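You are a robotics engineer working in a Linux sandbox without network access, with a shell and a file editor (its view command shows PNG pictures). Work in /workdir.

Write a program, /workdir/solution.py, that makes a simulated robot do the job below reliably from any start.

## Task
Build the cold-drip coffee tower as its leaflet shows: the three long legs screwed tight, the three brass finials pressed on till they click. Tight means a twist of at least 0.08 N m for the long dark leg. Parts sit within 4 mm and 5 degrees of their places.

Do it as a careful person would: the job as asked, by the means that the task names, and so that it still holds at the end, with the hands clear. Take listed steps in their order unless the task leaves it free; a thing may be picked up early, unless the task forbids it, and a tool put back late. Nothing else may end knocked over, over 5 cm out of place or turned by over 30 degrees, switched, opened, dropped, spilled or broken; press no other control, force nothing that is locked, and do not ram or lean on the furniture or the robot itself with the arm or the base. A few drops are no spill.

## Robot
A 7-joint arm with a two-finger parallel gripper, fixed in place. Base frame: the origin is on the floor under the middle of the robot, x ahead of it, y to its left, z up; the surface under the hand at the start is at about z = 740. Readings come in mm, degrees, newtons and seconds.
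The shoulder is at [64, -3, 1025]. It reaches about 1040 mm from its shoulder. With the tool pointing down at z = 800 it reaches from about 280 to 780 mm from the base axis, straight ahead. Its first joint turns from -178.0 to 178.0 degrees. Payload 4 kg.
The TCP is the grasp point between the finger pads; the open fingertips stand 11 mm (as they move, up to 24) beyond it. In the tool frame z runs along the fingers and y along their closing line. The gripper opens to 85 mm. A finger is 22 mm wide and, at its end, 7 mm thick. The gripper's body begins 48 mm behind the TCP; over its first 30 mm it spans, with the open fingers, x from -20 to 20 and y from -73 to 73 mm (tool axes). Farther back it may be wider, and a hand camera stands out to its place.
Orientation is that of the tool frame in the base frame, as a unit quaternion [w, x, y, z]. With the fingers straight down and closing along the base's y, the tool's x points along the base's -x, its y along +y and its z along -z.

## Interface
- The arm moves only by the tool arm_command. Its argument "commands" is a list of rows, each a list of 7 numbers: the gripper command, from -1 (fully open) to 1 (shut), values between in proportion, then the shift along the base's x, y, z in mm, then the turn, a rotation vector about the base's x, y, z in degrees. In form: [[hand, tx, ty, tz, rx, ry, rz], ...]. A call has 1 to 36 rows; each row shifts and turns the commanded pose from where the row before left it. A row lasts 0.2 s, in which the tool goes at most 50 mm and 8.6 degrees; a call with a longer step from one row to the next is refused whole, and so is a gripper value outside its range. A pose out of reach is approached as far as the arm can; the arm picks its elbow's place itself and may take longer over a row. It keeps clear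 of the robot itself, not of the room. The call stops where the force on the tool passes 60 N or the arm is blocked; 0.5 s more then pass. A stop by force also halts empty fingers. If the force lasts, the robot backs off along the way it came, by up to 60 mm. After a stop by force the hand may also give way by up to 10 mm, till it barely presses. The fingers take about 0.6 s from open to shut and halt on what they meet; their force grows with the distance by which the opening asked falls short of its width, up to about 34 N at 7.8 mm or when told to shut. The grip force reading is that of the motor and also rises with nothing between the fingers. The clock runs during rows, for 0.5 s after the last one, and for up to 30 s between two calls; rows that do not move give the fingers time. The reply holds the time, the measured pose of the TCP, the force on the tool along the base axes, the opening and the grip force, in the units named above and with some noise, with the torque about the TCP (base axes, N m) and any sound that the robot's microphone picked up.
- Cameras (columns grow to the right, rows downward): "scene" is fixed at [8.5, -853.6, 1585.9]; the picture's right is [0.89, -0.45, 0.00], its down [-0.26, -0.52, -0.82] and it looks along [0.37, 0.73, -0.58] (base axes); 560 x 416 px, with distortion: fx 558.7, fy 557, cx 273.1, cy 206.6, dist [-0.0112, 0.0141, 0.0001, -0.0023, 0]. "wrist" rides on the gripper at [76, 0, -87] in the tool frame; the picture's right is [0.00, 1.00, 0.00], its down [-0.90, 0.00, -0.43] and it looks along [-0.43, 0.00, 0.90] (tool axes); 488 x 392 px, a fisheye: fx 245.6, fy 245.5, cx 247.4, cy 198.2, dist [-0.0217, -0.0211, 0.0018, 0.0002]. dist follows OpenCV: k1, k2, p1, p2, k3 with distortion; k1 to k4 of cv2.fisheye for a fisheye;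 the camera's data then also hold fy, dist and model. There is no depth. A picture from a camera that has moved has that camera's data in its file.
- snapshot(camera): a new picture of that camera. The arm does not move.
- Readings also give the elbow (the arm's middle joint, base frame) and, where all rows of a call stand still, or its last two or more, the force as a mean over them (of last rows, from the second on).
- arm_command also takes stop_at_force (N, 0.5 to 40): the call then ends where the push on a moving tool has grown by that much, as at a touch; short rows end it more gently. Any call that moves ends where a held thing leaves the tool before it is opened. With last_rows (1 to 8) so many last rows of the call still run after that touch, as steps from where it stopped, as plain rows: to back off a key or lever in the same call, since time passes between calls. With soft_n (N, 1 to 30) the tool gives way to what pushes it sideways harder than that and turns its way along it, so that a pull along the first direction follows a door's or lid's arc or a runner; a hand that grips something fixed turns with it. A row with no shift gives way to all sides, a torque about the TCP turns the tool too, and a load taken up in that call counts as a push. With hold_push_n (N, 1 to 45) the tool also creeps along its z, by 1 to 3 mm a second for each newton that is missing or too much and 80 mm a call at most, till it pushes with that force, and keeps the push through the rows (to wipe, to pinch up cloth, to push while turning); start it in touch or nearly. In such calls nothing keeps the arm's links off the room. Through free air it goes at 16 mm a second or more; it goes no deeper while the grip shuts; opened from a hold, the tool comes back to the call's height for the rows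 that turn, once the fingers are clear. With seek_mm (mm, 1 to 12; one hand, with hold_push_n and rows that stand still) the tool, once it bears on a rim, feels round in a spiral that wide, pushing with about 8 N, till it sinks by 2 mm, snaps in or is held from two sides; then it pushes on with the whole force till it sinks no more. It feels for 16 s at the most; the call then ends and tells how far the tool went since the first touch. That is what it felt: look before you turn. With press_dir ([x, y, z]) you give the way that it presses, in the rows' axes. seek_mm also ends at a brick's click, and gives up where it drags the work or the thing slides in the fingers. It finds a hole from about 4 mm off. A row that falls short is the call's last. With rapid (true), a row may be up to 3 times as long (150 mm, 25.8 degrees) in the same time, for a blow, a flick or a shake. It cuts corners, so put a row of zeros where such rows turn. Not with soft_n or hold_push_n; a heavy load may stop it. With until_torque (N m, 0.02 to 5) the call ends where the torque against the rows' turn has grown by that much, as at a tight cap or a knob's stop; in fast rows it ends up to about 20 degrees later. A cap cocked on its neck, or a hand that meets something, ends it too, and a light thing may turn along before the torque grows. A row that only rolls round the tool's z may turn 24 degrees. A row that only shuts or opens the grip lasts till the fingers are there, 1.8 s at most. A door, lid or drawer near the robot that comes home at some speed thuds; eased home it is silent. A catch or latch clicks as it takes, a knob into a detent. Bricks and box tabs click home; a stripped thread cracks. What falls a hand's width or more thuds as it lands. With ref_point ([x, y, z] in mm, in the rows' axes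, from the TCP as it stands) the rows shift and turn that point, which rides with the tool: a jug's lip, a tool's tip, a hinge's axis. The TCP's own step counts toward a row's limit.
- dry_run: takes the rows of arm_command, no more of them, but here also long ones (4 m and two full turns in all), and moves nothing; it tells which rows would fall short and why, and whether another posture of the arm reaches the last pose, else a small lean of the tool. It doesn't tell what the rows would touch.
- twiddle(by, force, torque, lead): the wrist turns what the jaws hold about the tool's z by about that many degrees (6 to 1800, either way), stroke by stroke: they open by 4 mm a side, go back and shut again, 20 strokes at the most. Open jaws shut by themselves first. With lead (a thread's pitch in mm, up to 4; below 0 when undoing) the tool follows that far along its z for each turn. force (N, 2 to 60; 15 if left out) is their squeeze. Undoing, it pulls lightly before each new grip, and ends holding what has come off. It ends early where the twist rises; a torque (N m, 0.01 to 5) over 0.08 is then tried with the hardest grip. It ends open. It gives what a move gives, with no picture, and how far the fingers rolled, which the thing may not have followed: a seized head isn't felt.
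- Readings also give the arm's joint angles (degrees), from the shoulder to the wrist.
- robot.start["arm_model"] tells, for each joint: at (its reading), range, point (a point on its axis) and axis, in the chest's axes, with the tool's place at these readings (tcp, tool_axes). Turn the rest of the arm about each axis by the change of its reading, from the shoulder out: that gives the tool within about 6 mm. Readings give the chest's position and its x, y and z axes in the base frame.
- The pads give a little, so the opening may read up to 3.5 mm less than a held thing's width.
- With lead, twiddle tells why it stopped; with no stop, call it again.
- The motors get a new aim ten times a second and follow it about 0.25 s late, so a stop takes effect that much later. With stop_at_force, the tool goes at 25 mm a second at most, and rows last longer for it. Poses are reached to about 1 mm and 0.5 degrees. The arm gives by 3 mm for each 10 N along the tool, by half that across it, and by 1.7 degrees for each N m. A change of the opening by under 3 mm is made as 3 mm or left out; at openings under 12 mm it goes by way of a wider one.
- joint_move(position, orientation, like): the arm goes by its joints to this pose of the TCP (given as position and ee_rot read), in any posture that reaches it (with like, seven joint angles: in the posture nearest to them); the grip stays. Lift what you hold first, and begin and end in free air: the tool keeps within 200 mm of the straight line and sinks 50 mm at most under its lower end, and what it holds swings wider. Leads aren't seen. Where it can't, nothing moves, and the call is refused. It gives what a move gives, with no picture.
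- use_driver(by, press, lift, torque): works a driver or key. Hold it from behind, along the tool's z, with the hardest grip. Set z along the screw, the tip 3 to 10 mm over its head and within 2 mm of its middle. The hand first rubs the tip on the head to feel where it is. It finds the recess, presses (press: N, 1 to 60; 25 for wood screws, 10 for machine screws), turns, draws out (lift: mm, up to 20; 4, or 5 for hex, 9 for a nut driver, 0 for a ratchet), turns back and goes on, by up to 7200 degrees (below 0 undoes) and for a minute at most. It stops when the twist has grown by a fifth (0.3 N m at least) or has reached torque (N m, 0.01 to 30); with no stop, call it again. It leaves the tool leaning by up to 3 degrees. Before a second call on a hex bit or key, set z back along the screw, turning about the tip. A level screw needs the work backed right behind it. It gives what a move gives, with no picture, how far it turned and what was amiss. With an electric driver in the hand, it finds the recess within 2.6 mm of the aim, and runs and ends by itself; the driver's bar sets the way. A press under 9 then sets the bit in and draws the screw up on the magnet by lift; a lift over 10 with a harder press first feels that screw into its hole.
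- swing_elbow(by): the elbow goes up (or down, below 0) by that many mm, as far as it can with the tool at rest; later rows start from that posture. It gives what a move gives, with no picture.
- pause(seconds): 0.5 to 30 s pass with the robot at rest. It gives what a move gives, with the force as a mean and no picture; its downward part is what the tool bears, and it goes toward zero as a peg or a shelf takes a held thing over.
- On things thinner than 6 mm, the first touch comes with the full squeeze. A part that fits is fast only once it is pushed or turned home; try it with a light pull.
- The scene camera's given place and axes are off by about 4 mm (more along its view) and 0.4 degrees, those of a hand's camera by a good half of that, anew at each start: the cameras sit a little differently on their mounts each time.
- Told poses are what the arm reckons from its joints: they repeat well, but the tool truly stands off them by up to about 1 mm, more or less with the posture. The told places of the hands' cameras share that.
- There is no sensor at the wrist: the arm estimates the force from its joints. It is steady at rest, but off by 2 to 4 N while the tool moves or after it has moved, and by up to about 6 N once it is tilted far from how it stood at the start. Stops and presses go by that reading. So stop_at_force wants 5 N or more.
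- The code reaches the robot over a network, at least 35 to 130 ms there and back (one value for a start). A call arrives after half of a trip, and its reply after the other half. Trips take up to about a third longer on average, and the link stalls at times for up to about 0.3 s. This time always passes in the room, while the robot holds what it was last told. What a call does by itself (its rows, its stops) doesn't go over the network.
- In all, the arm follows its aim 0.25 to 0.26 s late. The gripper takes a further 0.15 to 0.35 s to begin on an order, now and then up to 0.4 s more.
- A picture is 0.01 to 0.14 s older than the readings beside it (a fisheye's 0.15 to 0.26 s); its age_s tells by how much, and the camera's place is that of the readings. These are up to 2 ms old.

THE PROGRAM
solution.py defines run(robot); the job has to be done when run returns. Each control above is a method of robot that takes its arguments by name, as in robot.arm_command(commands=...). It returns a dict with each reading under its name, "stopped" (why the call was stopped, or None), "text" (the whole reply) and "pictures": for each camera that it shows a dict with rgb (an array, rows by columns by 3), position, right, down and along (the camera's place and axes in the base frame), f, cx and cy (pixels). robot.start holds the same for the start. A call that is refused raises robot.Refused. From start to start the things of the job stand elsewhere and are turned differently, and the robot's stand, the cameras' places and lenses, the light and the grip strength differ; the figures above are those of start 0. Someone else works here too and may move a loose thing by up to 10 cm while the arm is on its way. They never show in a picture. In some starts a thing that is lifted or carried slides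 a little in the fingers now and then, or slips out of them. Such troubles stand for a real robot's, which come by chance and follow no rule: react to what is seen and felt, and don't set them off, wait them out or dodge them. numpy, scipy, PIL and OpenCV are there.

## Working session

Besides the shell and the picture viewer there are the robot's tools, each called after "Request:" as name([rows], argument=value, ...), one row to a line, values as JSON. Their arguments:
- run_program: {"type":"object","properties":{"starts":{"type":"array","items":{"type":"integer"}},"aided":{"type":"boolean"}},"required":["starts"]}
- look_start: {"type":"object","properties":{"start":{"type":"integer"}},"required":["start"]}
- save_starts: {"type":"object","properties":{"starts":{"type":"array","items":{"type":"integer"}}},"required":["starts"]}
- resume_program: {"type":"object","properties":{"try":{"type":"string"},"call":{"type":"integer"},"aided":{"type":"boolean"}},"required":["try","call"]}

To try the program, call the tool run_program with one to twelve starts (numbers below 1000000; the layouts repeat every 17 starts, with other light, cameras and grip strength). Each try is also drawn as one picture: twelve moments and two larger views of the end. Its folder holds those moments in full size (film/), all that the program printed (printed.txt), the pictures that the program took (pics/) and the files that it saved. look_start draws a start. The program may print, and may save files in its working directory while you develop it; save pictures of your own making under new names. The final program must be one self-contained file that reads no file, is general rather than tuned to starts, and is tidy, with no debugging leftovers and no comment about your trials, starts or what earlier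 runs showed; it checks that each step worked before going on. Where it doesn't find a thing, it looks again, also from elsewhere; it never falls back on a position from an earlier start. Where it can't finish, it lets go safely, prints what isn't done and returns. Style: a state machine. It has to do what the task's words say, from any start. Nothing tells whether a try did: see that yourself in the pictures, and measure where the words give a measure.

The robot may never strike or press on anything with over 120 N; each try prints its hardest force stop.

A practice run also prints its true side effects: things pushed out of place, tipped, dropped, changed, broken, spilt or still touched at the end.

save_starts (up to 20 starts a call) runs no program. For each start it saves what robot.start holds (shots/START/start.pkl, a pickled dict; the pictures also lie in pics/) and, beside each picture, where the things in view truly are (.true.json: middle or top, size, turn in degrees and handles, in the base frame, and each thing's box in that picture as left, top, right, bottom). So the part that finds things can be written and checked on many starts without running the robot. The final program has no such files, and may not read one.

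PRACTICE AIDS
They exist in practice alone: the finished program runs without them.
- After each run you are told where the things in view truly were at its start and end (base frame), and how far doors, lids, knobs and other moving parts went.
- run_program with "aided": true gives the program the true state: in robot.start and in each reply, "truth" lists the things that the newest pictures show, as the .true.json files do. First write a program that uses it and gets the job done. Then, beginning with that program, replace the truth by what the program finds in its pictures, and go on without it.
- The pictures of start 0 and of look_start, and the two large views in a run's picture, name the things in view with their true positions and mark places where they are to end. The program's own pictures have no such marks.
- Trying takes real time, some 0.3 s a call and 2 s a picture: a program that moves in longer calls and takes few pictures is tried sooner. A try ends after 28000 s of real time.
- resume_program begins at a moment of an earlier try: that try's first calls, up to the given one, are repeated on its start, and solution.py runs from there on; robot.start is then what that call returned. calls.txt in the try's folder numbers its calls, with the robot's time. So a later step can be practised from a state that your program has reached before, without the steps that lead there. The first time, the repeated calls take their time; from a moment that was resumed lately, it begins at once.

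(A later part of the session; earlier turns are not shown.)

Request:
run_program(starts=[2,6,7,10], aided=true)

```text
start 2: the program ran to its end; ended at 1970 s after 969 calls; force stops 0; side effects: none; picture: runs/018_start2/film.png
truly, at the start (base frame, mm): walnut plate middle [321.0, 504.0, 762.0], turned -88.0 degrees; walnut plate middle [491.0, 511.0, 762.0], turned -88.0 degrees; short black post middle [503.0, 36.0, 806.0], turned -85.0 degrees; short black post middle [508.0, -19.0, 806.0], turned -85.0 degrees; short black post middle [513.0, -73.0, 806.0], turned -85.0 degrees; red banded beaker middle [349.0, 135.0, 777.0], turned -174.0 degrees; red funnel lid middle [491.0, -185.0, 747.0], turned -5.0 degrees; green flanged cylinder middle [576.0, 379.0, 769.0], turned -114.0 degrees; stalked filter disc middle [326.0, -144.0, 775.0], turned 161.0 degrees; blue banded tank middle [307.0, 369.0, 780.0], turned 57.0 degrees; blue tank lid middle [732.0, -149.0, 747.0], turned -60.0 degrees; valve pin middle [400.0, -22.0, 804.0], turned -118.0 degrees; long dark leg middle [573.0, 42.0, 824.0], turned -85.0 degrees; brass finial middle [414.0, 52.0, 750.0], turned 39.0 degrees; long dark leg middle [578.0, -12.0, 824.0], turned -85.0 degrees; brass finial middle [315.0, 274.0, 750.0], turned -146.0 degrees
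truly, at the end (base frame, mm): walnut plate middle [321.0, 504.0, 762.0], turned -88.0 degrees; walnut plate middle [491.0, 511.0, 762.0], turned -88.0 degrees; short black post middle [468.0, 357.0, 792.0], turned -161.0 degrees; short black post middle [508.0, -19.0, 806.0], turned -85.0 degrees; short black post middle [534.0, 179.0, 815.0], turned -31.0 degrees; red banded beaker middle [630.0, 141.0, 777.0], turned 94.0 degrees; red funnel lid middle [491.0, -185.0, 747.0], turned -5.0 degrees; green flanged cylinder middle [576.0, 379.0, 769.0], turned -114.0 degrees; stalked filter disc middle [524.0, 54.0, 760.0], turned -131.0 degrees; blue banded tank middle [307.0, 369.0, 780.0], turned 57.0 degrees; blue tank lid middle [670.0, -13.0, 747.0], turned -41.0 degrees; valve pin middle [368.0, 175.0, 792.0], turned -57.0 degrees; brass finial middle [414.0, 52.0, 750.0], turned 39.0 degrees; long dark leg middle [578.0, -12.0, 824.0], turned -85.0 degrees; brass finial middle [315.0, 274.0, 750.0], turned -146.0 degrees; long dark leg middle [583.0, -67.0, 824.0], turned -85.0 degrees

start 6: the program ran to its end; ended at 1972 s after 974 calls; force stops 0; side effects: none; picture: runs/018_start6/film.png
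truly, at the start (base frame, mm): walnut plate middle [453.0, 411.0, 762.0], turned -90.0 degrees; walnut plate middle [623.0, 410.0, 762.0], turned -90.0 degrees; short black post middle [582.0, -37.0, 806.0], turned -94.0 degrees; short black post middle [578.0, -92.0, 806.0], turned -94.0 degrees; short black post middle [575.0, -147.0, 806.0], turned -94.0 degrees; red banded beaker middle [516.0, 260.0, 777.0], turned -85.0 degrees; red funnel lid middle [450.0, -166.0, 747.0], turned 107.0 degrees; green flanged cylinder middle [411.0, 283.0, 769.0], turned -110.0 degrees; stalked filter disc middle [664.0, 49.0, 775.0], turned 22.0 degrees; blue banded tank middle [374.0, 123.0, 780.0], turned 113.0 degrees; blue tank lid middle [359.0, -257.0, 747.0], turned 112.0 degrees; valve pin middle [358.0, -102.0, 804.0], turned -98.0 degrees; long dark leg middle [652.0, -41.0, 824.0], turned -94.0 degrees; brass finial middle [578.0, -233.0, 750.0], turned 41.0 degrees; long dark leg middle [648.0, -96.0, 824.0], turned -94.0 degrees; brass finial middle [321.0, 4.0, 750.0], turned -171.0 degrees
truly, at the end (base frame, mm): walnut plate middle [453.0, 411.0, 762.0], turned -90.0 degrees; walnut plate middle [650.0, 213.0, 762.0], turned -120.0 degrees; short black post middle [584.0, -1.0, 792.0], turned -97.0 degrees; short black post middle [578.0, -92.0, 806.0], turned -94.0 degrees; short black post middle [574.0, -147.0, 806.0], turned -94.0 degrees; red banded beaker middle [568.0, 257.0, 777.0], turned -109.0 degrees; red funnel lid middle [450.0, -166.0, 747.0], turned 107.0 degrees; green flanged cylinder middle [517.0, 237.0, 767.0], turned -113.0 degrees; stalked filter disc middle [664.0, 49.0, 775.0], turned 22.0 degrees; blue banded tank middle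 [374.0, 123.0, 780.0], turned 113.0 degrees; blue tank lid middle [460.0, -145.0, 762.0], turned 138.0 degrees; valve pin middle [358.0, -102.0, 804.0], turned -98.0 degrees; long dark leg middle [651.0, -41.0, 824.0], turned -94.0 degrees; brass finial middle [499.0, 19.0, 773.0], turned 99.0 degrees; long dark leg middle [648.0, -96.0, 824.0], turned -76.0 degrees; long dark leg middle [644.0, -151.0, 824.0], turned -94.0 degrees

start 7: the program crashed; ended at 785 s after 384 calls; force stops 0; side effects: none; picture: runs/018_start7/film.png
truly, at the start (base frame, mm): walnut plate middle [428.0, 517.0, 762.0], turned -93.0 degrees; walnut plate middle [598.0, 508.0, 762.0], turned -93.0 degrees; short black post middle [524.0, 40.0, 806.0], turned -96.0 degrees; short black post middle [518.0, -15.0, 806.0], turned -96.0 degrees; short black post middle [512.0, -70.0, 806.0], turned -96.0 degrees; red banded beaker middle [632.0, 223.0, 777.0], turned -8.0 degrees; red funnel lid middle [430.0, -77.0, 747.0], turned 155.0 degrees; green flanged cylinder middle [383.0, 336.0, 769.0], turned 164.0 degrees; stalked filter disc middle [695.0, 5.0, 775.0], turned -104.0 degrees; blue banded tank middle [281.0, 386.0, 780.0], turned 122.0 degrees; blue tank lid middle [331.0, -63.0, 747.0], turned -11.0 degrees; valve pin middle [365.0, 23.0, 804.0], turned -100.0 degrees; long dark leg middle [594.0, 32.0, 824.0], turned -96.0 degrees; brass finial middle [503.0, -137.0, 750.0], turned -163.0 degrees; long dark leg middle [588.0, -22.0, 824.0], turned -96.0 degrees; brass finial middle [343.0, 212.0, 750.0], turned 43.0 degrees
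truly, at the end (base frame, mm): walnut plate middle [428.0, 517.0, 762.0], turned -93.0 degrees; walnut plate middle [598.0, 508.0, 762.0], turned -93.0 degrees; short black post middle [524.0, 40.0, 806.0], turned -96.0 degrees; short black post middle [518.0, -15.0, 806.0], turned -96.0 degrees; short black post middle [512.0, -70.0, 806.0], turned -96.0 degrees; red banded beaker middle [536.0, 220.0, 807.0], turned 1.0 degrees; red funnel lid middle [430.0, -77.0, 747.0], turned 155.0 degrees; green flanged cylinder middle [383.0, 336.0, 769.0], turned 164.0 degrees; stalked filter disc middle [700.0, 69.0, 775.0], turned -105.0 degrees; blue banded tank middle [281.0, 386.0, 780.0], turned 122.0 degrees; blue tank lid middle [331.0, -63.0, 747.0], turned -11.0 degrees; valve pin middle [365.0, 23.0, 804.0], turned -100.0 degrees; long dark leg middle [594.0, 32.0, 824.0], turned -96.0 degrees; brass finial middle [503.0, -137.0, 750.0], turned -163.0 degrees; long dark leg middle [588.0, -22.0, 824.0], turned -96.0 degrees; brass finial middle [343.0, 212.0, 750.0], turned 43.0 degrees
Traceback (most recent call last):
  File "solution.py", line 1884, in run
    try: job.run()
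         ~~~~~~~^^
  File "solution.py", line 1851, in run
    try: state=state()
               ~~~~~^^
  File "solution.py", line 1774, in g
    r=f(self)
  File "solution.py", line 1519, in prepare
    scene.loose.remove(part)
    ~~~~~~~~~~~~~~~~~~^^^^^^
ValueError: list.remove(x): x not in list

start 10: the program crashed; ended at 1766 s after 895 calls; force stops 0; side effects: none; picture: runs/018_start10/film.png
truly, at the start (base frame, mm): walnut plate middle [507.0, 436.0, 762.0], turned -99.0 degrees; walnut plate middle [675.0, 410.0, 762.0], turned -99.0 degrees; short black post middle [660.0, -50.0, 806.0], turned -90.0 degrees; short black post middle [660.0, -105.0, 806.0], turned -90.0 degrees; short black post middle [660.0, -160.0, 806.0], turned -90.0 degrees; red banded beaker middle [680.0, 272.0, 777.0], turned -114.0 degrees; red funnel lid middle [827.0, -256.0, 747.0], turned 87.0 degrees; green flanged cylinder middle [494.0, 99.0, 769.0], turned -50.0 degrees; stalked filter disc middle [833.0, 15.0, 775.0], turned 110.0 degrees; blue banded tank middle [484.0, 1.0, 780.0], turned -134.0 degrees; blue tank lid middle [529.0, -300.0, 747.0], turned -13.0 degrees; valve pin middle [525.0, -103.0, 804.0], turned -104.0 degrees; long dark leg middle [730.0, -50.0, 824.0], turned -90.0 degrees; brass finial middle [536.0, -214.0, 750.0], turned -85.0 degrees; long dark leg middle [730.0, -105.0, 824.0], turned -90.0 degrees; brass finial middle [696.0, -248.0, 750.0], turned 125.0 degrees
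truly, at the end (base frame, mm): walnut plate middle [507.0, 436.0, 762.0], turned -99.0 degrees; walnut plate middle [675.0, 410.0, 762.0], turned -99.0 degrees; short black post middle [453.0, 126.0, 749.0], turned -154.0 degrees; short black post middle [666.0, -31.0, 763.0], turned 120.0 degrees; short black post middle [660.0, -160.0, 806.0], turned -90.0 degrees; red banded beaker middle [680.0, 272.0, 777.0], turned -114.0 degrees; red funnel lid middle [761.0, -10.0, 756.0], turned 127.0 degrees; green flanged cylinder middle [565.0, 269.0, 769.0], turned 80.0 degrees; stalked filter disc middle [833.0, 15.0, 775.0], turned 110.0 degrees; blue banded tank middle [460.0, 228.0, 780.0], turned -99.0 degrees; blue tank lid middle [529.0, -300.0, 747.0], turned -13.0 degrees; valve pin middle [525.0, -103.0, 804.0], turned -104.0 degrees; long dark leg middle [724.0, 55.0, 749.0], turned 1.0 degrees; brass finial middle [605.0, -138.0, 749.0], turned -112.0 degrees; long dark leg middle [730.0, -105.0, 824.0], turned -90.0 degrees; brass finial middle [696.0, -248.0, 750.0], turned 125.0 degrees
Traceback (most recent call last):
  File "solution.py", line 1884, in run
    try: job.run()
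         ~~~~~~~^^
  File "solution.py", line 1851, in run
    try: state=state()
               ~~~~~^^
  File "solution.py", line 1774, in g
    r=f(self)
  File "solution.py", line 1704, in recover
    scene.loose.remove(part)
    ~~~~~~~~~~~~~~~~~~^^^^^^
ValueError: list.remove(x): x not in list
```

```bash
cd /workdir/runs; for r in 018_start2 018_start6 018_start7 018_start10; do echo == $r; grep -E '^(>>|DROP|RESULT|real)|plan ' $r/log.txt | grep -v 'plan none' | sed -E 's/ +/ /g' | cut -c1-170; done
```

```text
== 018_start2
 plan grip (0, 0, 98) yaw 60 lean 0 -> [532.2 195.5 763. ] tilt 0 yaw 15 lean 0 0.4s
DROP long leg from [537.8 183.1 805.8] 
>> trouble: dropped
>> trouble: the long leg is not where it was
 plan grip (0, 0, 55) yaw -52 lean 0 -> [712. -4. 748.] tilt 90 yaw -90 lean 0 1.2s
>> trouble: the hand cannot get at the long leg
RESULT long leg GAVE UP
 plan grip (0, 0, 12) yaw -15 lean 0 -> [ 474. 194. 1037.] tilt 0 yaw 30 lean 0 0.6s
DROP blue lid from [675.3 -6.2 790. ] 
>> trouble: dropped
RESULT blue lid upright true-est [ 1.3 -0.2 -0.5] z [740.0, 755.0] tilt 0
 plan grip (0, 0, 63) yaw -30 lean -8 -> [474. 194. 870.] tilt 0 yaw 30 lean -8 1.1s
DROP filter disc from [475.4 149. 898.5] thud
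>> trouble: dropped
>> trouble: the filter disc is not where it was
 plan grip (0, 0, 63) yaw 85 lean 8 -> [628. 140. 748.] tilt 102 yaw -90 lean 8 0.4s
>> trouble: the filter disc is not where it was
 plan grip (0, 0, 63) yaw 82 lean 8 -> [628. 140. 748.] tilt 102 yaw -90 lean 11 0.4s
>> trouble: the filter disc is not where it was
>> trouble: the filter disc is not where it was
RESULT filter disc GAVE UP
 plan grip (0, 0, 68) yaw 60 lean 0 -> [439. 134. 886.] tilt 0 yaw 15 lean 0 0.6s
DROP short post from [463.9 102.3 838.9] 
>> trouble: dropped
RESULT short post upright true-est [ 1.4 1.1 10. ] z [754.0, 858.0] tilt 0
 plan grip (0, 0, 68) yaw -45 lean 0 -> [532. 194. 886.] tilt 0 yaw 15 lean 0 4.8s
DROP short post from [531.6 193.9 938.4] thud
>> trouble: dropped
>> trouble: the short post is not where it was
 plan grip (0, 0, 18) yaw 127 lean -45 -> [468. 356. 744.] tilt 0 yaw 135 lean 45 2.0s
RESULT short post upright true-est [1.2 0.4 0. ] z [740.0, 844.0] tilt 0
 plan grip (0, 0, 9) yaw 30 lean 0 -> [532. 194. 979.5] tilt 0 yaw 15 lean 0 0.4s
DROP brass finial from [590.2 211.9 784.5] 
>> trouble: dropped
RESULT brass finial upright true-est [-180.1 -160.3 0. ] z [740.0, 760.0] tilt 0
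 plan grip (0, 0, 64) yaw 30 lean 0 -> [474. 194. 763.] tilt 0 yaw 15 lean 0 0.9s
DROP red banded beaker from [385.3 152.9 806. ] 
>> trouble: dropped
 plan grip (0, 0, 48) yaw 143 lean -53 -> [628. 140. 744.] tilt 0 yaw 60 lean 37 1.5s
RESULT red banded beaker upright true-est [ 0.8 0.2 -0.5] z [740.0, 815.0] tilt 0
 plan grip (0, 0, 98) yaw 0 lean 0 -> [474. 194. 964.5] tilt 0 yaw 30 lean 0 3.6s
DROP valve pin from [ 472.8 174.4 1047.2] thud
>> trouble: dropped
>> trouble: the hand cannot get at the valve pin
RESULT valve pin GAVE UP
real 2012.1751737594604 calls 969
== 018_start6
 plan grip (0, 0, 9) yaw -90 lean 0 -> [582.2 94.7 979.5] tilt 0 yaw 15 lean 0 0.7s
DROP brass finial from [536.6 15.8 793.2] 
>> trouble: dropped
>> trouble: the brass finial is not where it was
 plan grip (0, 0, 12) yaw 12 lean -45 -> [608. 244. 744.] tilt 0 yaw 90 lean 46 0.6s
 plan grip (0, 0, 12) yaw 91 lean 45 -> [644. 252. 744.] tilt 0 yaw -90 lean -45 0.9s
RESULT brass finial upright true-est [0.4 0.7 0. ] z [740.0, 760.0] tilt 0
 plan grip (0, 0, 68) yaw 45 lean 0 -> [580. 94. 886.] tilt 0 yaw 15 lean 0 0.5s
DROP short post from [584.6 6.1 792.4] 
>> trouble: dropped
RESULT short post upright true-est [0.9 0.8 0. ] z [740.0, 844.0] tilt 0
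 plan grip (0, 0, 64) yaw 30 lean 0 -> [522. 94. 763.] tilt 0 yaw 15 lean 0 0.4s
DROP red banded beaker from [526. 174.6 805.6] 
>> trouble: dropped
 plan grip (0, 0, 48) yaw -90 lean 45 -> [568. 256. 744.] tilt 0 yaw -105 lean -45 1.5s
RESULT red banded beaker upright true-est [ 0.8 0.5 -0.5] z [740.0, 815.0] tilt 0
 plan grip (0, 0, 98) yaw -60 lean 0 -> [580. 94. 763.] tilt 0 yaw 15 lean 0 0.5s
DROP long leg from [645.9 -97. 879.8] 
>> trouble: dropped
RESULT long leg upright true-est [ 1. 0.9 -0.5] z [754.0, 895.0] tilt 0
 plan grip (0, -48.2, 4) yaw -0 lean 0 -> [522. 94. 878.] tilt 0 yaw 0 lean 0 0.5s
DROP walnut plate from [572.3 188.5 847.3] 
>> trouble: dropped
RESULT walnut plate upright true-est [ 1.1 0.5 -0.1] z [740.0, 784.0] tilt 13
 plan grip (0, 0, 12) yaw -45 lean 0 -> [ 522. 94. 1037.] tilt 0 yaw 15 lean 0 0.7s
DROP blue lid from [ 465.8 -134.6 786.7] 
>> trouble: dropped
>> trouble: the blue lid is not where it was
RESULT blue lid upright true-est [0.9 0.7 0.6] z [755.0, 770.0] tilt 0
 plan grip (0, 0, 9) yaw -30 lean 0 -> [487. 34. 979.5] tilt 0 yaw 0 lean 0 0.7s
DROP brass finial from [498.6 18.2 985.3] thud
>> trouble: dropped
>> trouble: the brass finial is not where it was
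 plan grip (0, 0, 12) yaw 5 lean 15 -> [324. 540. 748.] tilt 90 yaw 135 lean 15 0.3s
>> trouble: the brass finial is not where it was
 plan grip (0, 0, 12) yaw -173 lean -30 -> [324. 540. 744.] tilt 0 yaw -15 lean 60 0.3s
>> trouble: the brass finial is not where it was
 plan grip (0, 0, 12) yaw 173 lean -38 -> [324. 540. 744.] tilt 0 yaw -30 lean 54 0.5s
>> trouble: the brass finial is not where it was
RESULT brass finial GAVE UP
 plan grip (0, 0, 45) yaw 45 lean 0 -> [522. 94. 866.] tilt 0 yaw 15 lean 0 0.5s
DROP green flanged cylinder from [453.8 230.4 792.9] 
>> trouble: dropped
>> trouble: the hand cannot get at the green flanged cylinder
RESULT green flanged cylinder GAVE UP
real 1999.2122566699982 calls 974
== 018_start7
 plan grip (0, 0, 64) yaw 15 lean 0 -> [475. 195.2 763. ] tilt 0 yaw 30 lean 0 0.3s
DROP red banded beaker from [516.7 204.5 806.3] 
>> trouble: dropped
 plan grip (0, 0, 30) yaw 0 lean -8 -> [505. 361.2 748. ] tilt 90 yaw 105 lean 1 1.0s
>> trouble: the red banded beaker is not where it was
>> trouble: the red banded beaker is not where it was
>> trouble: the red banded beaker is not where it was
>> trouble: the red banded beaker is not where it was
RESULT red banded beaker GAVE UP
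 plan grip (0, 0, 9) yaw -30 lean -8 -> [532. 194. 979.5] tilt 0 yaw -15 lean -8 1.1s
DROP brass finial from [488. -8.5 870. ] thud
>> trouble: dropped
>> trouble: the hand cannot get at the brass finial
RESULT brass finial GAVE UP
 plan grip (0, 0, 63) yaw 0 lean 0 -> [474. 194. 870.] tilt 0 yaw 30 lean 0 0.5s
>> trouble: the fingers did not close on the filter disc
== 018_start10
 plan grip (0, 0, 98) yaw -60 lean 0 -> [682. 95.7 763. ] tilt 0 yaw 15 lean 0 1.2s
DROP long leg from [719.5 -10.3 793.3] 
>> trouble: dropped
RESULT long leg upright true-est [-0.7 -1.8 -0.5] z [754.0, 895.0] tilt 0
 plan grip (0, 0, 68) yaw 60 lean 0 -> [589.2 35.4 886. ] tilt 0 yaw 0 lean 0 0.6s
DROP short post from [605. 18.8 878.6] 
>> trouble: dropped
RESULT short post upright true-est [-0.8 6.6 2. ] z [754.0, 858.0] tilt 0
 plan grip (0, 0, 69) yaw 0 lean 0 -> [624. 95.5 963. ] tilt 0 yaw 15 lean 0 0.4s
DROP blue banded tank from [591.9 68.6 913.6] thud
>> trouble: dropped
 plan grip (0, 0, 52) yaw -132 lean -45 -> [530. 265.5 744. ] tilt 0 yaw -60 lean 45 0.8s
>> trouble: the arm was stopped on its way: stopped in row 6: the held thing left the tool; the commanded pose is now the measured one
 plan grip (0, 0, 52) yaw 37 lean 0 -> [532. 264. 748.] tilt 90 yaw -15 lean 0 0.4s
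 plan grip (0, 0, 52) yaw 164 lean -45 -> [460. 228. 744.] tilt 0 yaw 120 lean 45 1.1s
RESULT blue banded tank upright true-est [ 1. -0. 0.] z [740.0, 820.0] tilt 0
 plan grip (0, 0, 45) yaw 15 lean 0 -> [626. 94. 866.] tilt 0 yaw 15 lean 0 0.3s
DROP green flanged cylinder from [597.2 98.5 860.9] 
>> trouble: dropped
 plan grip (0, 0, 9) yaw -56 lean 38 -> [568. 260. 748.] tilt 100 yaw 120 lean -42 2.2s
 plan grip (0, 0, 46) yaw 126 lean -38 -> [564. 268. 744.] tilt 0 yaw 90 lean 32 1.3s
RESULT green flanged cylinder upright true-est [ 1.5 -0.1 0. ] z [740.0, 798.0] tilt 0
 plan grip (0, 0, 12) yaw -15 lean 22 -> [626. 94. 832.] tilt 0 yaw 45 lean 22 0.9s
DROP red funnel lid from [729.3 -24.6 886.7] thud
>> trouble: dropped
RESULT red funnel lid upright true-est [ 0.6 -0.7 -0.2] z [734.0, 777.0] tilt 21
 plan grip (0, 0, 68) yaw 105 lean -30 -> [684. 94. 886.] tilt 0 yaw -90 lean -30 5.1s
DROP short post from [716. -16.5 808.7] 
>> trouble: dropped
>> trouble: the short post is not where it was
 plan grip (0, 0, 18) yaw -73 lean 0 -> [488. 124. 748.] tilt 90 yaw -60 lean 0 2.6s
>> trouble: the arm was stopped on its way: stopped in row 23: the held thing left the tool; the commanded pose is now the measured one
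>> trouble: the hand cannot get at the short post
RESULT short post GAVE UP
 plan grip (0, 0, 9) yaw -45 lean 8 -> [684. 94. 979.5] tilt 0 yaw 15 lean 8 1.2s
>> trouble: the brass finial is not where it was
 plan grip (0, 0, 9) yaw -30 lean 0 -> [684. 94. 979.5] tilt 0 yaw 15 lean 0 4.6s
DROP brass finial from [ 557. -117.7 868.3] thudthud
>> trouble: dropped
```

```bash
cd /workdir/runs; for r in 018_start2 018_start6; do echo == $r; grep -E '^(>>|DROP|RESULT|#.*(prepare|search|survey|grasp))|identify' $r/log.txt | sed -E 's/ +/ /g; s/\[ /[/g; s/ t=[0-9]+ \[0\]//; s/(prepare|search|survey|grasp).*/\1/; s/identify [a-z ]* from \[[^]]*\]/ id/; s/true-est/err/' | awk '/^#/{printf "%s ",$0; next}{print}' | cut -c1-170; done | head -150
```

```text
== 018_start2
#0 survey #55 prepare #60 grasp DROP long leg from [537.8 183.1 805.8] 
>> trouble: dropped
#83 search #93 prepare   id score 0.34 middle [593.7 -18.5 763. ] tilt 90 heading 93 3.0s err [-15.7 6.5 61. ] z [754.0, 895.0] tilt 0
>> trouble: the long leg is not where it was
#107 search   id score 1.09 middle [644. 158.9 749. ] tilt 90 heading -51 3.1s err [2. 0.1 0. ] z [736.0, 762.0] tilt 90
  id score 0.50 middle [474.6 -311.1 749. ] tilt 90 heading -177 2.3s err [103.4 299.1 75. ] z [754.0, 895.0] tilt 0
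  id score 0.55 middle [490.4 -309.8 749. ] tilt 90 heading -178 2.3s err [87.6 297.8 75. ] z [754.0, 895.0] tilt 0
#118 survey #154 prepare   id score 1.06 middle [645. 158.9 749. ] tilt 90 heading -52 2.3s err [1. 0.1 0. ] z [736.0, 762.0] tilt 90
#166 grasp #190 search #200 survey #236 prepare   id score 1.04 middle [711.6 -5.5 749. ] tilt 90 heading -90 1.6s err [0.4 -0.5 0. ] z [736.0, 761.0] tilt 90
>> trouble: the hand cannot get at the long leg
RESULT long leg GAVE UP
#248 prepare #253 grasp DROP blue lid from [675.3 -6.2 790. ] 
>> trouble: dropped
#276 search #286 prepare   id score 0.88 middle [668.7 -12.8 747.5] tilt 0 heading 0 0.6s err [1.3 -0.2 -0.5] z [740.0, 755.0] tilt 0
RESULT blue lid upright err [1.3 -0.2 -0.5] z [740.0, 755.0] tilt 0
#297 prepare #301 grasp DROP filter disc from [475.4 149. 898.5] thud
>> trouble: dropped
#317 search   id score 0.55 middle [-35. -172.9 752.3] tilt 93 heading -46 0.6s err [559. 226.9 7.7] z [733.0, 787.0] tilt 89
  id score 0.25 middle [702.1 -219.4 753.6] tilt 102 heading -178 0.6s err [-178.1 273.4 6.4] z [733.0, 787.0] tilt 89
  id score 0.25 middle [702.1 -219.4 753.6] tilt 102 heading -178 1.2s err [-178.1 273.4 6.4] z [733.0, 787.0] tilt 89
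#327 prepare   id score 0.00 middle [-139.2 -277.1 775. ] tilt 0 heading 0 1.3s err [663.2 331.1 -15. ] z [733.0, 787.0] tilt 89
>> trouble: the filter disc is not where it was
#342 search   id score 0.38 middle [127. -256.4 745.3] tilt 113 heading -87 0.9s err [397. 310.4 14.7] z [733.0, 787.0] tilt 89
  id score 0.40 middle [115.7 -191.8 754.7] tilt 88 heading 90 0.8s err [408.3 245.8 5.3] z [733.0, 787.0] tilt 89
  id score 0.38 middle [127. -256.4 745.3] tilt 113 heading -87 0.9s err [397. 310.4 14.7] z [733.0, 787.0] tilt 89
#352 survey #388 prepare   id score 0.42 middle [337.3 688.8 753.6] tilt 102 heading -95 1.0s err [186.7 -634.8 6.4] z [733.0, 787.0] tilt 89
#401 grasp >> trouble: the filter disc is not where it was
#408 search #418 survey #454 prepare   id score 0.37 middle [341.4 689.2 753. ] tilt 99 heading -98 0.9s err [182.6 -635.2 7. ] z [733.0, 787.0] tilt 89
#467 grasp >> trouble: the filter disc is not where it was
#474 search #484 survey #520 prepare   id score 0.34 middle [355. 686.3 753.6] tilt 102 heading -77 1.1s err [169. -632.3 6.4] z [733.0, 787.0] tilt 89
>> trouble: the filter disc is not where it was
RESULT filter disc GAVE UP
#533 prepare #539 grasp DROP short post from [463.9 102.3 838.9] 
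>> trouble: dropped
#567 search #577 prepare   id score 0.52 middle [511.6 -74.1 796. ] tilt 0 heading 0 4.8s err [1.4 1.1 10. ] z [754.0, 858.0] tilt 0
RESULT short post upright err [1.4 1.1 10. ] z [754.0, 858.0] tilt 0
#589 prepare #593 grasp DROP short post from [531.6 193.9 938.4] thud
>> trouble: dropped
#613 search   id score 1.13 middle [451.5 137.5 770.2] tilt 90 heading 127 5.4s err [0.5 0.5 1.8] z [760.0, 784.0] tilt 90
  id score 0.72 middle [391.8 507.8 768.8] tilt 105 heading 99 2.7s err [142.2 -328.8 46.2] z [763.0, 867.0] tilt 0
  id score 0.92 middle [532.9 178.5 813.2] tilt 0 heading 0 1.0s err [1.1 0.5 1.8] z [763.0, 867.0] tilt 0
#623 prepare   id score 0.18 middle [510.8 14.6 749. ] tilt 90 heading -81 8.7s err [-2.8 -33.6 57. ] z [754.0, 858.0] tilt 0
>> trouble: the short post is not where it was
#638 search   id score 0.79 middle [506.1 405.6 775.2] tilt 90 heading 3 2.0s err [27.9 -226.6 39.8] z [763.0, 867.0] tilt 0
  id score 0.77 middle [350.2 413.9 763. ] tilt 90 heading 179 2.5s err [101.8 -275.9 9. ] z [760.0, 784.0] tilt 90
  id score 0.74 middle [490.7 439.7 749. ] tilt 90 heading 3 2.6s err [43.3 -260.7 66. ] z [763.0, 867.0] tilt 0
#649 survey   id score 1.10 middle [533.8 178.4 813.2] tilt 0 heading 0 1.1s err [0.2 0.6 1.8] z [763.0, 867.0] tilt 0
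  id score 0.40 middle [482.1 98.5 769.8] tilt 90 heading -52 3.8s err [-30.1 39.5 2.2] z [760.0, 784.0] tilt 90
  id score 1.10 middle [533.8 178.4 813.2] tilt 0 heading 0 1.8s err [0.2 0.6 1.8] z [763.0, 867.0] tilt 0
#685 prepare   id score 0.75 middle [451.4 137.6 772.8] tilt 90 heading 127 4.7s err [0.6 0.4 -0.8] z [760.0, 784.0] tilt 90
#697 grasp #730 search #741 survey #777 prepare   id score 1.13 middle [466.8 356.6 792. ] tilt 0 heading 0 0.8s err [1.2 0.4 0. ] z [740.0, 844.0] tilt 0
RESULT short post upright err [1.2 0.4 0. ] z [740.0, 844.0] tilt 0
#789 prepare #794 grasp DROP brass finial from [590.2 211.9 784.5] 
>> trouble: dropped
#823 search #833 prepare   id score 0.94 middle [594.1 212.3 750. ] tilt 0 heading 0 1.9s err [-180.1 -160.3 0. ] z [740.0, 760.0] tilt 0
RESULT brass finial upright err [-180.1 -160.3 0. ] z [740.0, 760.0] tilt 0
#844 prepare #848 grasp DROP red banded beaker from [385.3 152.9 806. ] 
>> trouble: dropped
#864 search   id score 0.80 middle [303.3 201.9 769. ] tilt 90 heading 142 1.1s err [0.7 1.1 0. ] z [729.0, 809.0] tilt 90
  id score 0.76 middle [-89.5 99.1 769. ] tilt 90 heading 108 0.3s err [393.5 103.9 0. ] z [729.0, 809.0] tilt 90
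  id score 0.75 middle [263.1 232.9 769. ] tilt 90 heading -38 1.5s err [40.9 -29.9 0. ] z [729.0, 809.0] tilt 90
#874 prepare   id score 1.02 middle [303.6 202.3 769. ] tilt 90 heading 143 0.9s err [0.4 0.7 0. ] z [729.0, 809.0] tilt 90
#885 grasp #909 prepare   id score 1.06 middle [629.2 140.8 777.5] tilt 0 heading 0 0.6s err [0.8 0.2 -0.5] z [740.0, 815.0] tilt 0
RESULT red banded beaker upright err [0.8 0.2 -0.5] z [740.0, 815.0] tilt 0
#920 prepare #924 grasp DROP valve pin from [472.8 174.4 1047.2] thud
>> trouble: dropped
#948 search   id score 0.53 middle [283.8 544.6 758.5] tilt 86 heading -45 2.8s err [84.2 -369.6 33.5] z [740.0, 845.0] tilt 180
  id score 0.51 middle [548.7 214.2 746.5] tilt 86 heading -4 4.7s err [-180.7 -39.2 45.5] z [740.0, 845.0] tilt 180
  id score 0.58 middle [338. 553.9 746.5] tilt 86 heading -8 2.5s err [30. -378.9 45.5] z [740.0, 845.0] tilt 180
#958 prepare   id score 0.47 middle [376.4 548.9 748.7] tilt 88 heading 2 4.0s err [-8.4 -373.9 43.3] z [740.0, 845.0] tilt 180
>> trouble: the hand cannot get at the valve pin
RESULT valve pin GAVE UP
== 018_start6
#0 survey #55 prepare #60 grasp DROP brass finial from [536.6 15.8 793.2] 
>> trouble: dropped
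#88 search #98 prepare   id score 0.03 middle [593.4 -243.9 753.2] tilt 178 heading 163 1.2s err [-15.4 10.9 -3.2] z [740.0, 760.0] tilt 0
>> trouble: the brass finial is not where it was
#112 search #123 survey #159 prepare   id score 0.36 middle [318.7 3.2 748.4] tilt 91 heading 12 1.6s err [2.3 0.8 1.6] z [740.0, 760.0] tilt 0
#171 grasp #200 search #211 survey #247 prepare   id score 1.04 middle [609.6 244.7 749.5] tilt 90 heading -89 1.6s err [0.4 0.3 -0.5] z [738.0, 761.0] tilt 90
#259 grasp #282 search #292 survey #328 prepare   id score 0.95 middle [644.6 252.3 750. ] tilt 0 heading 0 4.4s err [0.4 0.7 0. ] z [740.0, 760.0] tilt 0
RESULT brass finial upright err [0.4 0.7 0. ] z [740.0, 760.0] tilt 0
#340 prepare #345 grasp DROP short post from [584.6 6.1 792.4] 
>> trouble: dropped
#362 search #372 prepare   id score 0.82 middle [583.1 -1.8 792. ] tilt 0 heading 0 7.8s err [0.9 0.8 0. ] z [740.0, 844.0] tilt 0
RESULT short post upright err [0.9 0.8 0. ] z [740.0, 844.0] tilt 0
#383 prepare #387 grasp DROP red banded beaker from [526. 174.6 805.6] 
>> trouble: dropped
#403 search   id score 0.87 middle [525.6 255.2 769. ] tilt 90 heading 90 0.5s err [0.4 0.8 0. ] z [738.0, 800.0] tilt 90
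  id score 0.11 middle [16.6 61.3 769. ] tilt 90 heading -86 0.2s err [509.4 194.7 0. ] z [738.0, 800.0] tilt 90
  id score 0.00 middle [-40.5 128.5 784. ] tilt 90 heading -60 0.0s err [566.5 127.5 -15. ] z [738.0, 800.0] tilt 90
#413 prepare   id score 0.88 middle [525.6 255.4 769. ] tilt 90 heading 90 0.7s err [0.4 0.6 0. ] z [738.0, 800.0] tilt 90
#424 grasp #460 prepare   id score 1.09 middle [568.2 255.5 777.5] tilt 0 heading 0 0.5s err [0.8 0.5 -0.5] z [740.0, 815.0] tilt 0
RESULT red banded beaker upright err [0.8 0.5 -0.5] z [740.0, 815.0] tilt 0
#470 prepare #474 grasp DROP long leg from [645.9 -97. 879.8] 
>> trouble: dropped
#498 search #508 prepare   id score 0.79 middle [647. -96.9 824.5] tilt 0 heading 0 5.1s err [1. 0.9 -0.5] z [754.0, 895.0] tilt 0
RESULT long leg upright err [1. 0.9 -0.5] z [754.0, 895.0] tilt 0
#519 prepare #524 grasp DROP walnut plate from [572.3 188.5 847.3] 
>> trouble: dropped
#539 search   id score 0.52 middle [641.9 217. 761.9] tilt 13 heading -14 19.9s err [-1.7 1.9 2.8] z [740.0, 784.0] tilt 13
  id score 0.52 middle [641.9 217. 761.9] tilt 13 heading -14 19.6s err [-1.7 1.9 2.8] z [740.0, 784.0] tilt 13
  id score 0.22 middle [781.8 -313.3 744.8] tilt 9 heading -103 9.0s err [-122. 532.5 18.6] z [740.0, 784.0] tilt 13
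#550 prepare   id score 0.79 middle [639.1 218.3 764.8] tilt 13 heading -14 9.8s err [1.1 0.5 -0.1] z [740.0, 784.0] tilt 13
RESULT walnut plate upright err [1.1 0.5 -0.1] z [740.0, 784.0] tilt 13
#562 prepare #567 grasp DROP blue lid from [465.8 -134.6 786.7] 
>> trouble: dropped
#598 search   id score 0.76 middle [458.9 -145.3 760.6] tilt 0 heading 0 1.0s err [1.1 0.3 1.4] z [755.0, 770.0] tilt 0
  id score 0.76 middle [458.9 -145.3 760.6] tilt 0 heading 0 1.1s err [1.1 0.3 1.4] z [755.0, 770.0] tilt 0
  id score 0.76 middle [458.9 -145.3 760.6] tilt 0 heading 0 0.9s err [1.1 0.3 1.4] z [755.0, 770.0] tilt 0
#608 prepare   id score 0.16 middle [465. -128.6 747.5] tilt 180 heading 0 1.1s err [-5. -16.4 14.5] z [755.0, 770.0] tilt 0
>> trouble: the blue lid is not where it was
#622 search #633 survey #669 prepare   id score 0.65 middle [459.1 -145.7 761.4] tilt 0 heading 0 1.5s err [0.9 0.7 0.6] z [755.0, 770.0] tilt 0
RESULT blue lid upright err [0.9 0.7 0.6] z [755.0, 770.0] tilt 0
#681 prepare #686 grasp DROP brass finial from [498.6 18.2 985.3] thud
>> trouble: dropped
#705 search #715 prepare   id score 0.04 middle [710.6 -318.3 757.3] tilt 90 heading -1 1.2s err [-211.6 337.3 15.7] z [763.0, 783.0] tilt 0
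>> trouble: the brass finial is not where it was
#730 search #741 survey #777 prepare   id score 0.47 middle [675.1 367.2 749.5] tilt 90 heading 5 1.5s err [-30.1 -114.2 0.5] z [740.0, 760.0] tilt 0
#790 grasp >> trouble: the brass finial is not where it was
#797 search #807 survey #843 prepare   id score 0.44 middle [674.8 366.4 749.5] tilt 90 heading -173 1.8s err [-29.8 -113.4 0.5] z [740.0, 760.0] tilt 0
#856 grasp >> trouble: the brass finial is not where it was
#863 search #874 survey #910 prepare   id score 0.40 middle [674.8 367.2 749.9] tilt 92 heading 173 1.6s err [-29.8 -114.2 0.1] z [740.0, 760.0] tilt 0
#923 grasp >> trouble: the brass finial is not where it was
RESULT brass finial GAVE UP
#927 prepare #932 grasp DROP green flanged cylinder from [453.8 230.4 792.9] 
>> trouble: dropped
#952 search   id score 0.67 middle [515.9 237.3 767.8] tilt 100 heading -52 2.0s err [1.1 -0.3 -0.8] z [728.0, 806.0] tilt 98
  id score 0.67 middle [515.9 237.3 767.8] tilt 100 heading -52 1.9s err [1.1 -0.3 -0.8] z [728.0, 806.0] tilt 98
  id score 0.44 middle [585.3 -25.2 784. ] tilt 94 heading -171 5.8s err [-68.3 262.2 -17. ] z [728.0, 806.0] tilt 98
#962 prepare   id score 0.66 middle [516.3 236.3 767. ] tilt 97 heading -51 2.8s err [0.7 0.7 0. ] z [728.0, 806.0] tilt 98
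>> trouble: the hand cannot get at the green flanged cylinder
RESULT green flanged cylinder GAVE UP
```

```bash
cd /workdir/runs; for r in 018_start7 018_start10; do echo == $r; grep -E '^(>>|DROP|RESULT|#.*(prepare|search|survey|grasp))|identify' $r/log.txt | sed -E 's/ +/ /g; s/\[ /[/g; s/ t=[0-9]+ \[0\]//; s/(prepare|search|survey|grasp).*/\1/; s/identify [a-z ]* from \[[^]]*\]/ id/; s/true-est/err/; s/ [0-9.]+s err/ err/; s/(middle|heading|score) //g' | awk '/^#/{printf "%s ",$0; next}{print}' | cut -c1-150; done | grep -v RESULT | head -100
```

```text
== 018_start7
#0 survey #55 prepare #60 grasp DROP red banded beaker from [516.7 204.5 806.3] 
>> trouble: dropped
#75 search   id 0.64 [251.9 403.9 777.5] tilt 0 0 err [284.1 -183.9 29.5] z [761.0, 853.0] tilt 18
  id 0.00 [221.5 394.7 784. ] tilt 90 82 err [314.5 -174.7 23. ] z [761.0, 853.0] tilt 18
  id 0.00 [491.5 -196.3 769. ] tilt 90 150 err [44.5 416.3 38. ] z [761.0, 853.0] tilt 18
#85 prepare   id 0.37 [211. 378.5 766.5] tilt 99 0 err [325. -158.5 40.5] z [761.0, 853.0] tilt 18
#96 grasp >> trouble: the red banded beaker is not where it was
#104 search #114 survey   id 0.44 [144.7 254.1 769.6] tilt 79 -89 err [391.3 -34.1 37.4] z [761.0, 853.0] tilt 18
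  id 0.48 [806.2 -320.3 769. ] tilt 90 -39 err [-270.2 540.3 38. ] z [761.0, 853.0] tilt 18
  id 0.53 [795. -356.6 775.7] tilt 79 84 err [-259. 576.6 31.3] z [761.0, 853.0] tilt 18
#150 prepare   id 0.32 [828.5 -311.5 766.6] tilt 94 -99 err [-292.5 531.5 40.4] z [761.0, 853.0] tilt 18
>> trouble: the red banded beaker is not where it was
#165 search #175 survey   id 0.44 [149.9 254.5 769.8] tilt 80 -89 err [386.1 -34.5 37.2] z [761.0, 853.0] tilt 18
  id 0.51 [803.1 -326.2 769. ] tilt 90 -41 err [-267.1 546.2 38. ] z [761.0, 853.0] tilt 18
  id 0.51 [803.1 -326.2 769. ] tilt 90 -41 err [-267.1 546.2 38. ] z [761.0, 853.0] tilt 18
#212 prepare   id 0.28 [817.8 -310.7 762.3] tilt 88 -103 err [-281.8 530.7 44.7] z [761.0, 853.0] tilt 18
>> trouble: the red banded beaker is not where it was
#227 search #238 survey   id 0.44 [147.8 254. 769.6] tilt 79 -89 err [388.2 -34. 37.4] z [761.0, 853.0] tilt 18
  id 0.53 [806.4 -319.9 769. ] tilt 90 -41 err [-270.4 539.9 38. ] z [761.0, 853.0] tilt 18
  id 0.53 [806.4 -319.9 769. ] tilt 90 -41 err [-270.4 539.9 38. ] z [761.0, 853.0] tilt 18
#275 prepare   id 0.32 [803.4 -305. 784.3] tilt 85 -103 err [-267.4 525. 22.7] z [761.0, 853.0] tilt 18
>> trouble: the red banded beaker is not where it was
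#287 prepare #292 grasp DROP brass finial from [488. -8.5 870. ] thud
>> trouble: dropped
#312 search #322 prepare   id 0.64 [483.8 -14.8 746.1] tilt 179 -175 err [19.2 -122.2 3.9] z [740.0, 760.0] tilt 0
>> trouble: the hand cannot get at the brass finial
#333 prepare #337 grasp >> trouble: the fingers did not close on the filter disc
#363 search #373 prepare   id 0.05 [709.6 53.7 775. ] tilt 0 0 err [-9.6 15.3 0. ] z [740.0, 810.0] tilt 0
== 018_start10
#0 survey #55 prepare #60 grasp DROP long leg from [719.5 -10.3 793.3] 
>> trouble: dropped
#85 search #95 prepare   id 0.59 [730.7 -103.2 824.5] tilt 0 0 err [-0.7 -1.8 -0.5] z [754.0, 895.0] tilt 0
#105 prepare #109 grasp DROP short post from [605. 18.8 878.6] 
>> trouble: dropped
#126 search #136 prepare   id 0.36 [660.8 -111.6 804. ] tilt 10 -79 err [-0.8 6.6 2. ] z [754.0, 858.0] tilt 0
#147 prepare #151 grasp DROP blue banded tank from [591.9 68.6 913.6] thud
>> trouble: dropped
#175 search   id 0.51 [475.3 32.5 770. ] tilt 90 -134 err [0.7 -0.5 0. ] z [728.0, 812.0] tilt 90
  id 0.47 [846.4 178.1 770. ] tilt 90 -25 err [-370.4 -146.1 0. ] z [728.0, 812.0] tilt 90
  id 0.47 [846.4 178.1 770. ] tilt 90 -25 err [-370.4 -146.1 0. ] z [728.0, 812.0] tilt 90
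#185 prepare   id 0.77 [475.2 32.5 770. ] tilt 90 -132 err [0.8 -0.5 0. ] z [728.0, 812.0] tilt 90
#196 grasp >> trouble: the arm was stopped on its way: stopped in row 6: the held thing left the tool; the commanded pose is now the measured one
#217 search   id 0.52 [451.8 19.8 770. ] tilt 90 -142 err [0.2 -0.8 0. ] z [728.0, 812.0] tilt 90
  id 0.50 [408.2 -12.1 770. ] tilt 90 37 err [43.8 31.1 0. ] z [728.0, 812.0] tilt 90
  id 0.35 [837.2 181.3 776.8] tilt 79 -36 err [-385.2 -162.3 -6.8] z [728.0, 812.0] tilt 90
#227 survey #263 prepare   id 0.78 [451.4 20. 770. ] tilt 90 -143 err [0.6 -1. 0. ] z [728.0, 812.0] tilt 90
#275 grasp #311 search #321 survey #357 prepare   id 0.78 [533. 266.8 770. ] tilt 90 164 err [1. 0.2 0. ] z [728.0, 812.0] tilt 90
#369 grasp #403 search #414 survey #450 prepare   id 1.01 [459. 228. 780.] tilt 0 0 err [1. -0. 0.] z [740.0, 820.0] tilt 0
#462 prepare #467 grasp DROP green flanged cylinder from [597.2 98.5 860.9] 
>> trouble: dropped
#485 search   id 0.82 [597.8 98.4 784.6] tilt 179 -163 err [1.2 -0.4 13.4] z [769.0, 827.0] tilt 0
  id 0.82 [597.8 98.4 784.6] tilt 179 -163 err [1.2 -0.4 13.4] z [769.0, 827.0] tilt 0
  id 0.82 [597.8 98.4 784.6] tilt 179 -163 err [1.2 -0.4 13.4] z [769.0, 827.0] tilt 0
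#495 prepare   id 0.85 [597.8 98.4 784.9] tilt 180 -176 err [1.2 -0.4 13.1] z [769.0, 827.0] tilt 0
#506 grasp #540 prepare   id 0.57 [553.1 266.2 771. ] tilt 70 126 err [0.9 -0.2 -1. ] z [729.0, 812.0] tilt 70
#551 grasp #578 prepare   id 1.01 [563.5 269.1 769. ] tilt 0 0 err [1.5 -0.1 0. ] z [740.0, 798.0] tilt 0
#590 prepare #595 grasp DROP red funnel lid from [729.3 -24.6 886.7] thud
>> trouble: dropped
#623 search #633 prepare   id 0.81 [760.4 -9.3 756.2] tilt 22 64 err [0.6 -0.7 -0.2] z [734.0, 777.0] tilt 21
#644 prepare #648 grasp DROP short post from [716. -16.5 808.7] 
>> trouble: dropped
#672 search   id 1.09 [606.5 -53.9 749. ] tilt 90 -73 err [0.5 -1.1 0. ] z [738.0, 759.0] tilt 90
  id 0.47 [530. 374.9 749. ] tilt 90 1 err [136. -405.9 14. ] z [751.0, 775.0] tilt 90
  id 0.74 [708.7 11.4 749. ] tilt 90 -87 err [-42.7 -42.4 14. ] z [751.0, 775.0] tilt 90
#682 prepare   id 0.18 [641.1 -107.6 749.5] tilt 90 -50 err [-34.1 52.6 -0.5] z [738.0, 759.0] tilt 90
>> trouble: the short post is not where it was
#696 search   id 0.61 [580.6 378.1 775.2] tilt 90 79 err [85.4 -409.1 -12.2] z [751.0, 775.0] tilt 90
  id 0.60 [571.1 387.6 763. ] tilt 90 75 err [94.9 -418.6 0. ] z [751.0, 775.0] tilt 90
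  id 0.65 [665.6 -29.6 762.4] tilt 89 -150 err [0.4 -1.4 0.6] z [751.0, 775.0] tilt 90
#707 survey #743 prepare   id 0.86 [605.8 -54.3 749. ] tilt 90 -73 err [1.2 -0.7 0. ] z [738.0, 759.0] tilt 90
#755 grasp >> trouble: the arm was stopped on its way: stopped in row 23: the held thing left the tool; the commanded pose is now the measured one
#780 search #790 survey #826 prepare   id 0.76 [665.6 -30.2 763. ] tilt 90 -150 err [0.4 -0.8 0. ] z [751.0, 775.0] tilt 90
>> trouble: the hand cannot get at the short post
#838 prepare #843 grasp >> trouble: the brass finial is not where it was
#850 search #860 prepare   id 0.66 [484.4 -177.6 750. ] tilt 0 0 err [0.6 -0.4 0. ] z [740.0, 760.0] tilt 0
#871 grasp DROP brass finial from [557. -117.7 868.3] thudthud
>> trouble: dropped
```

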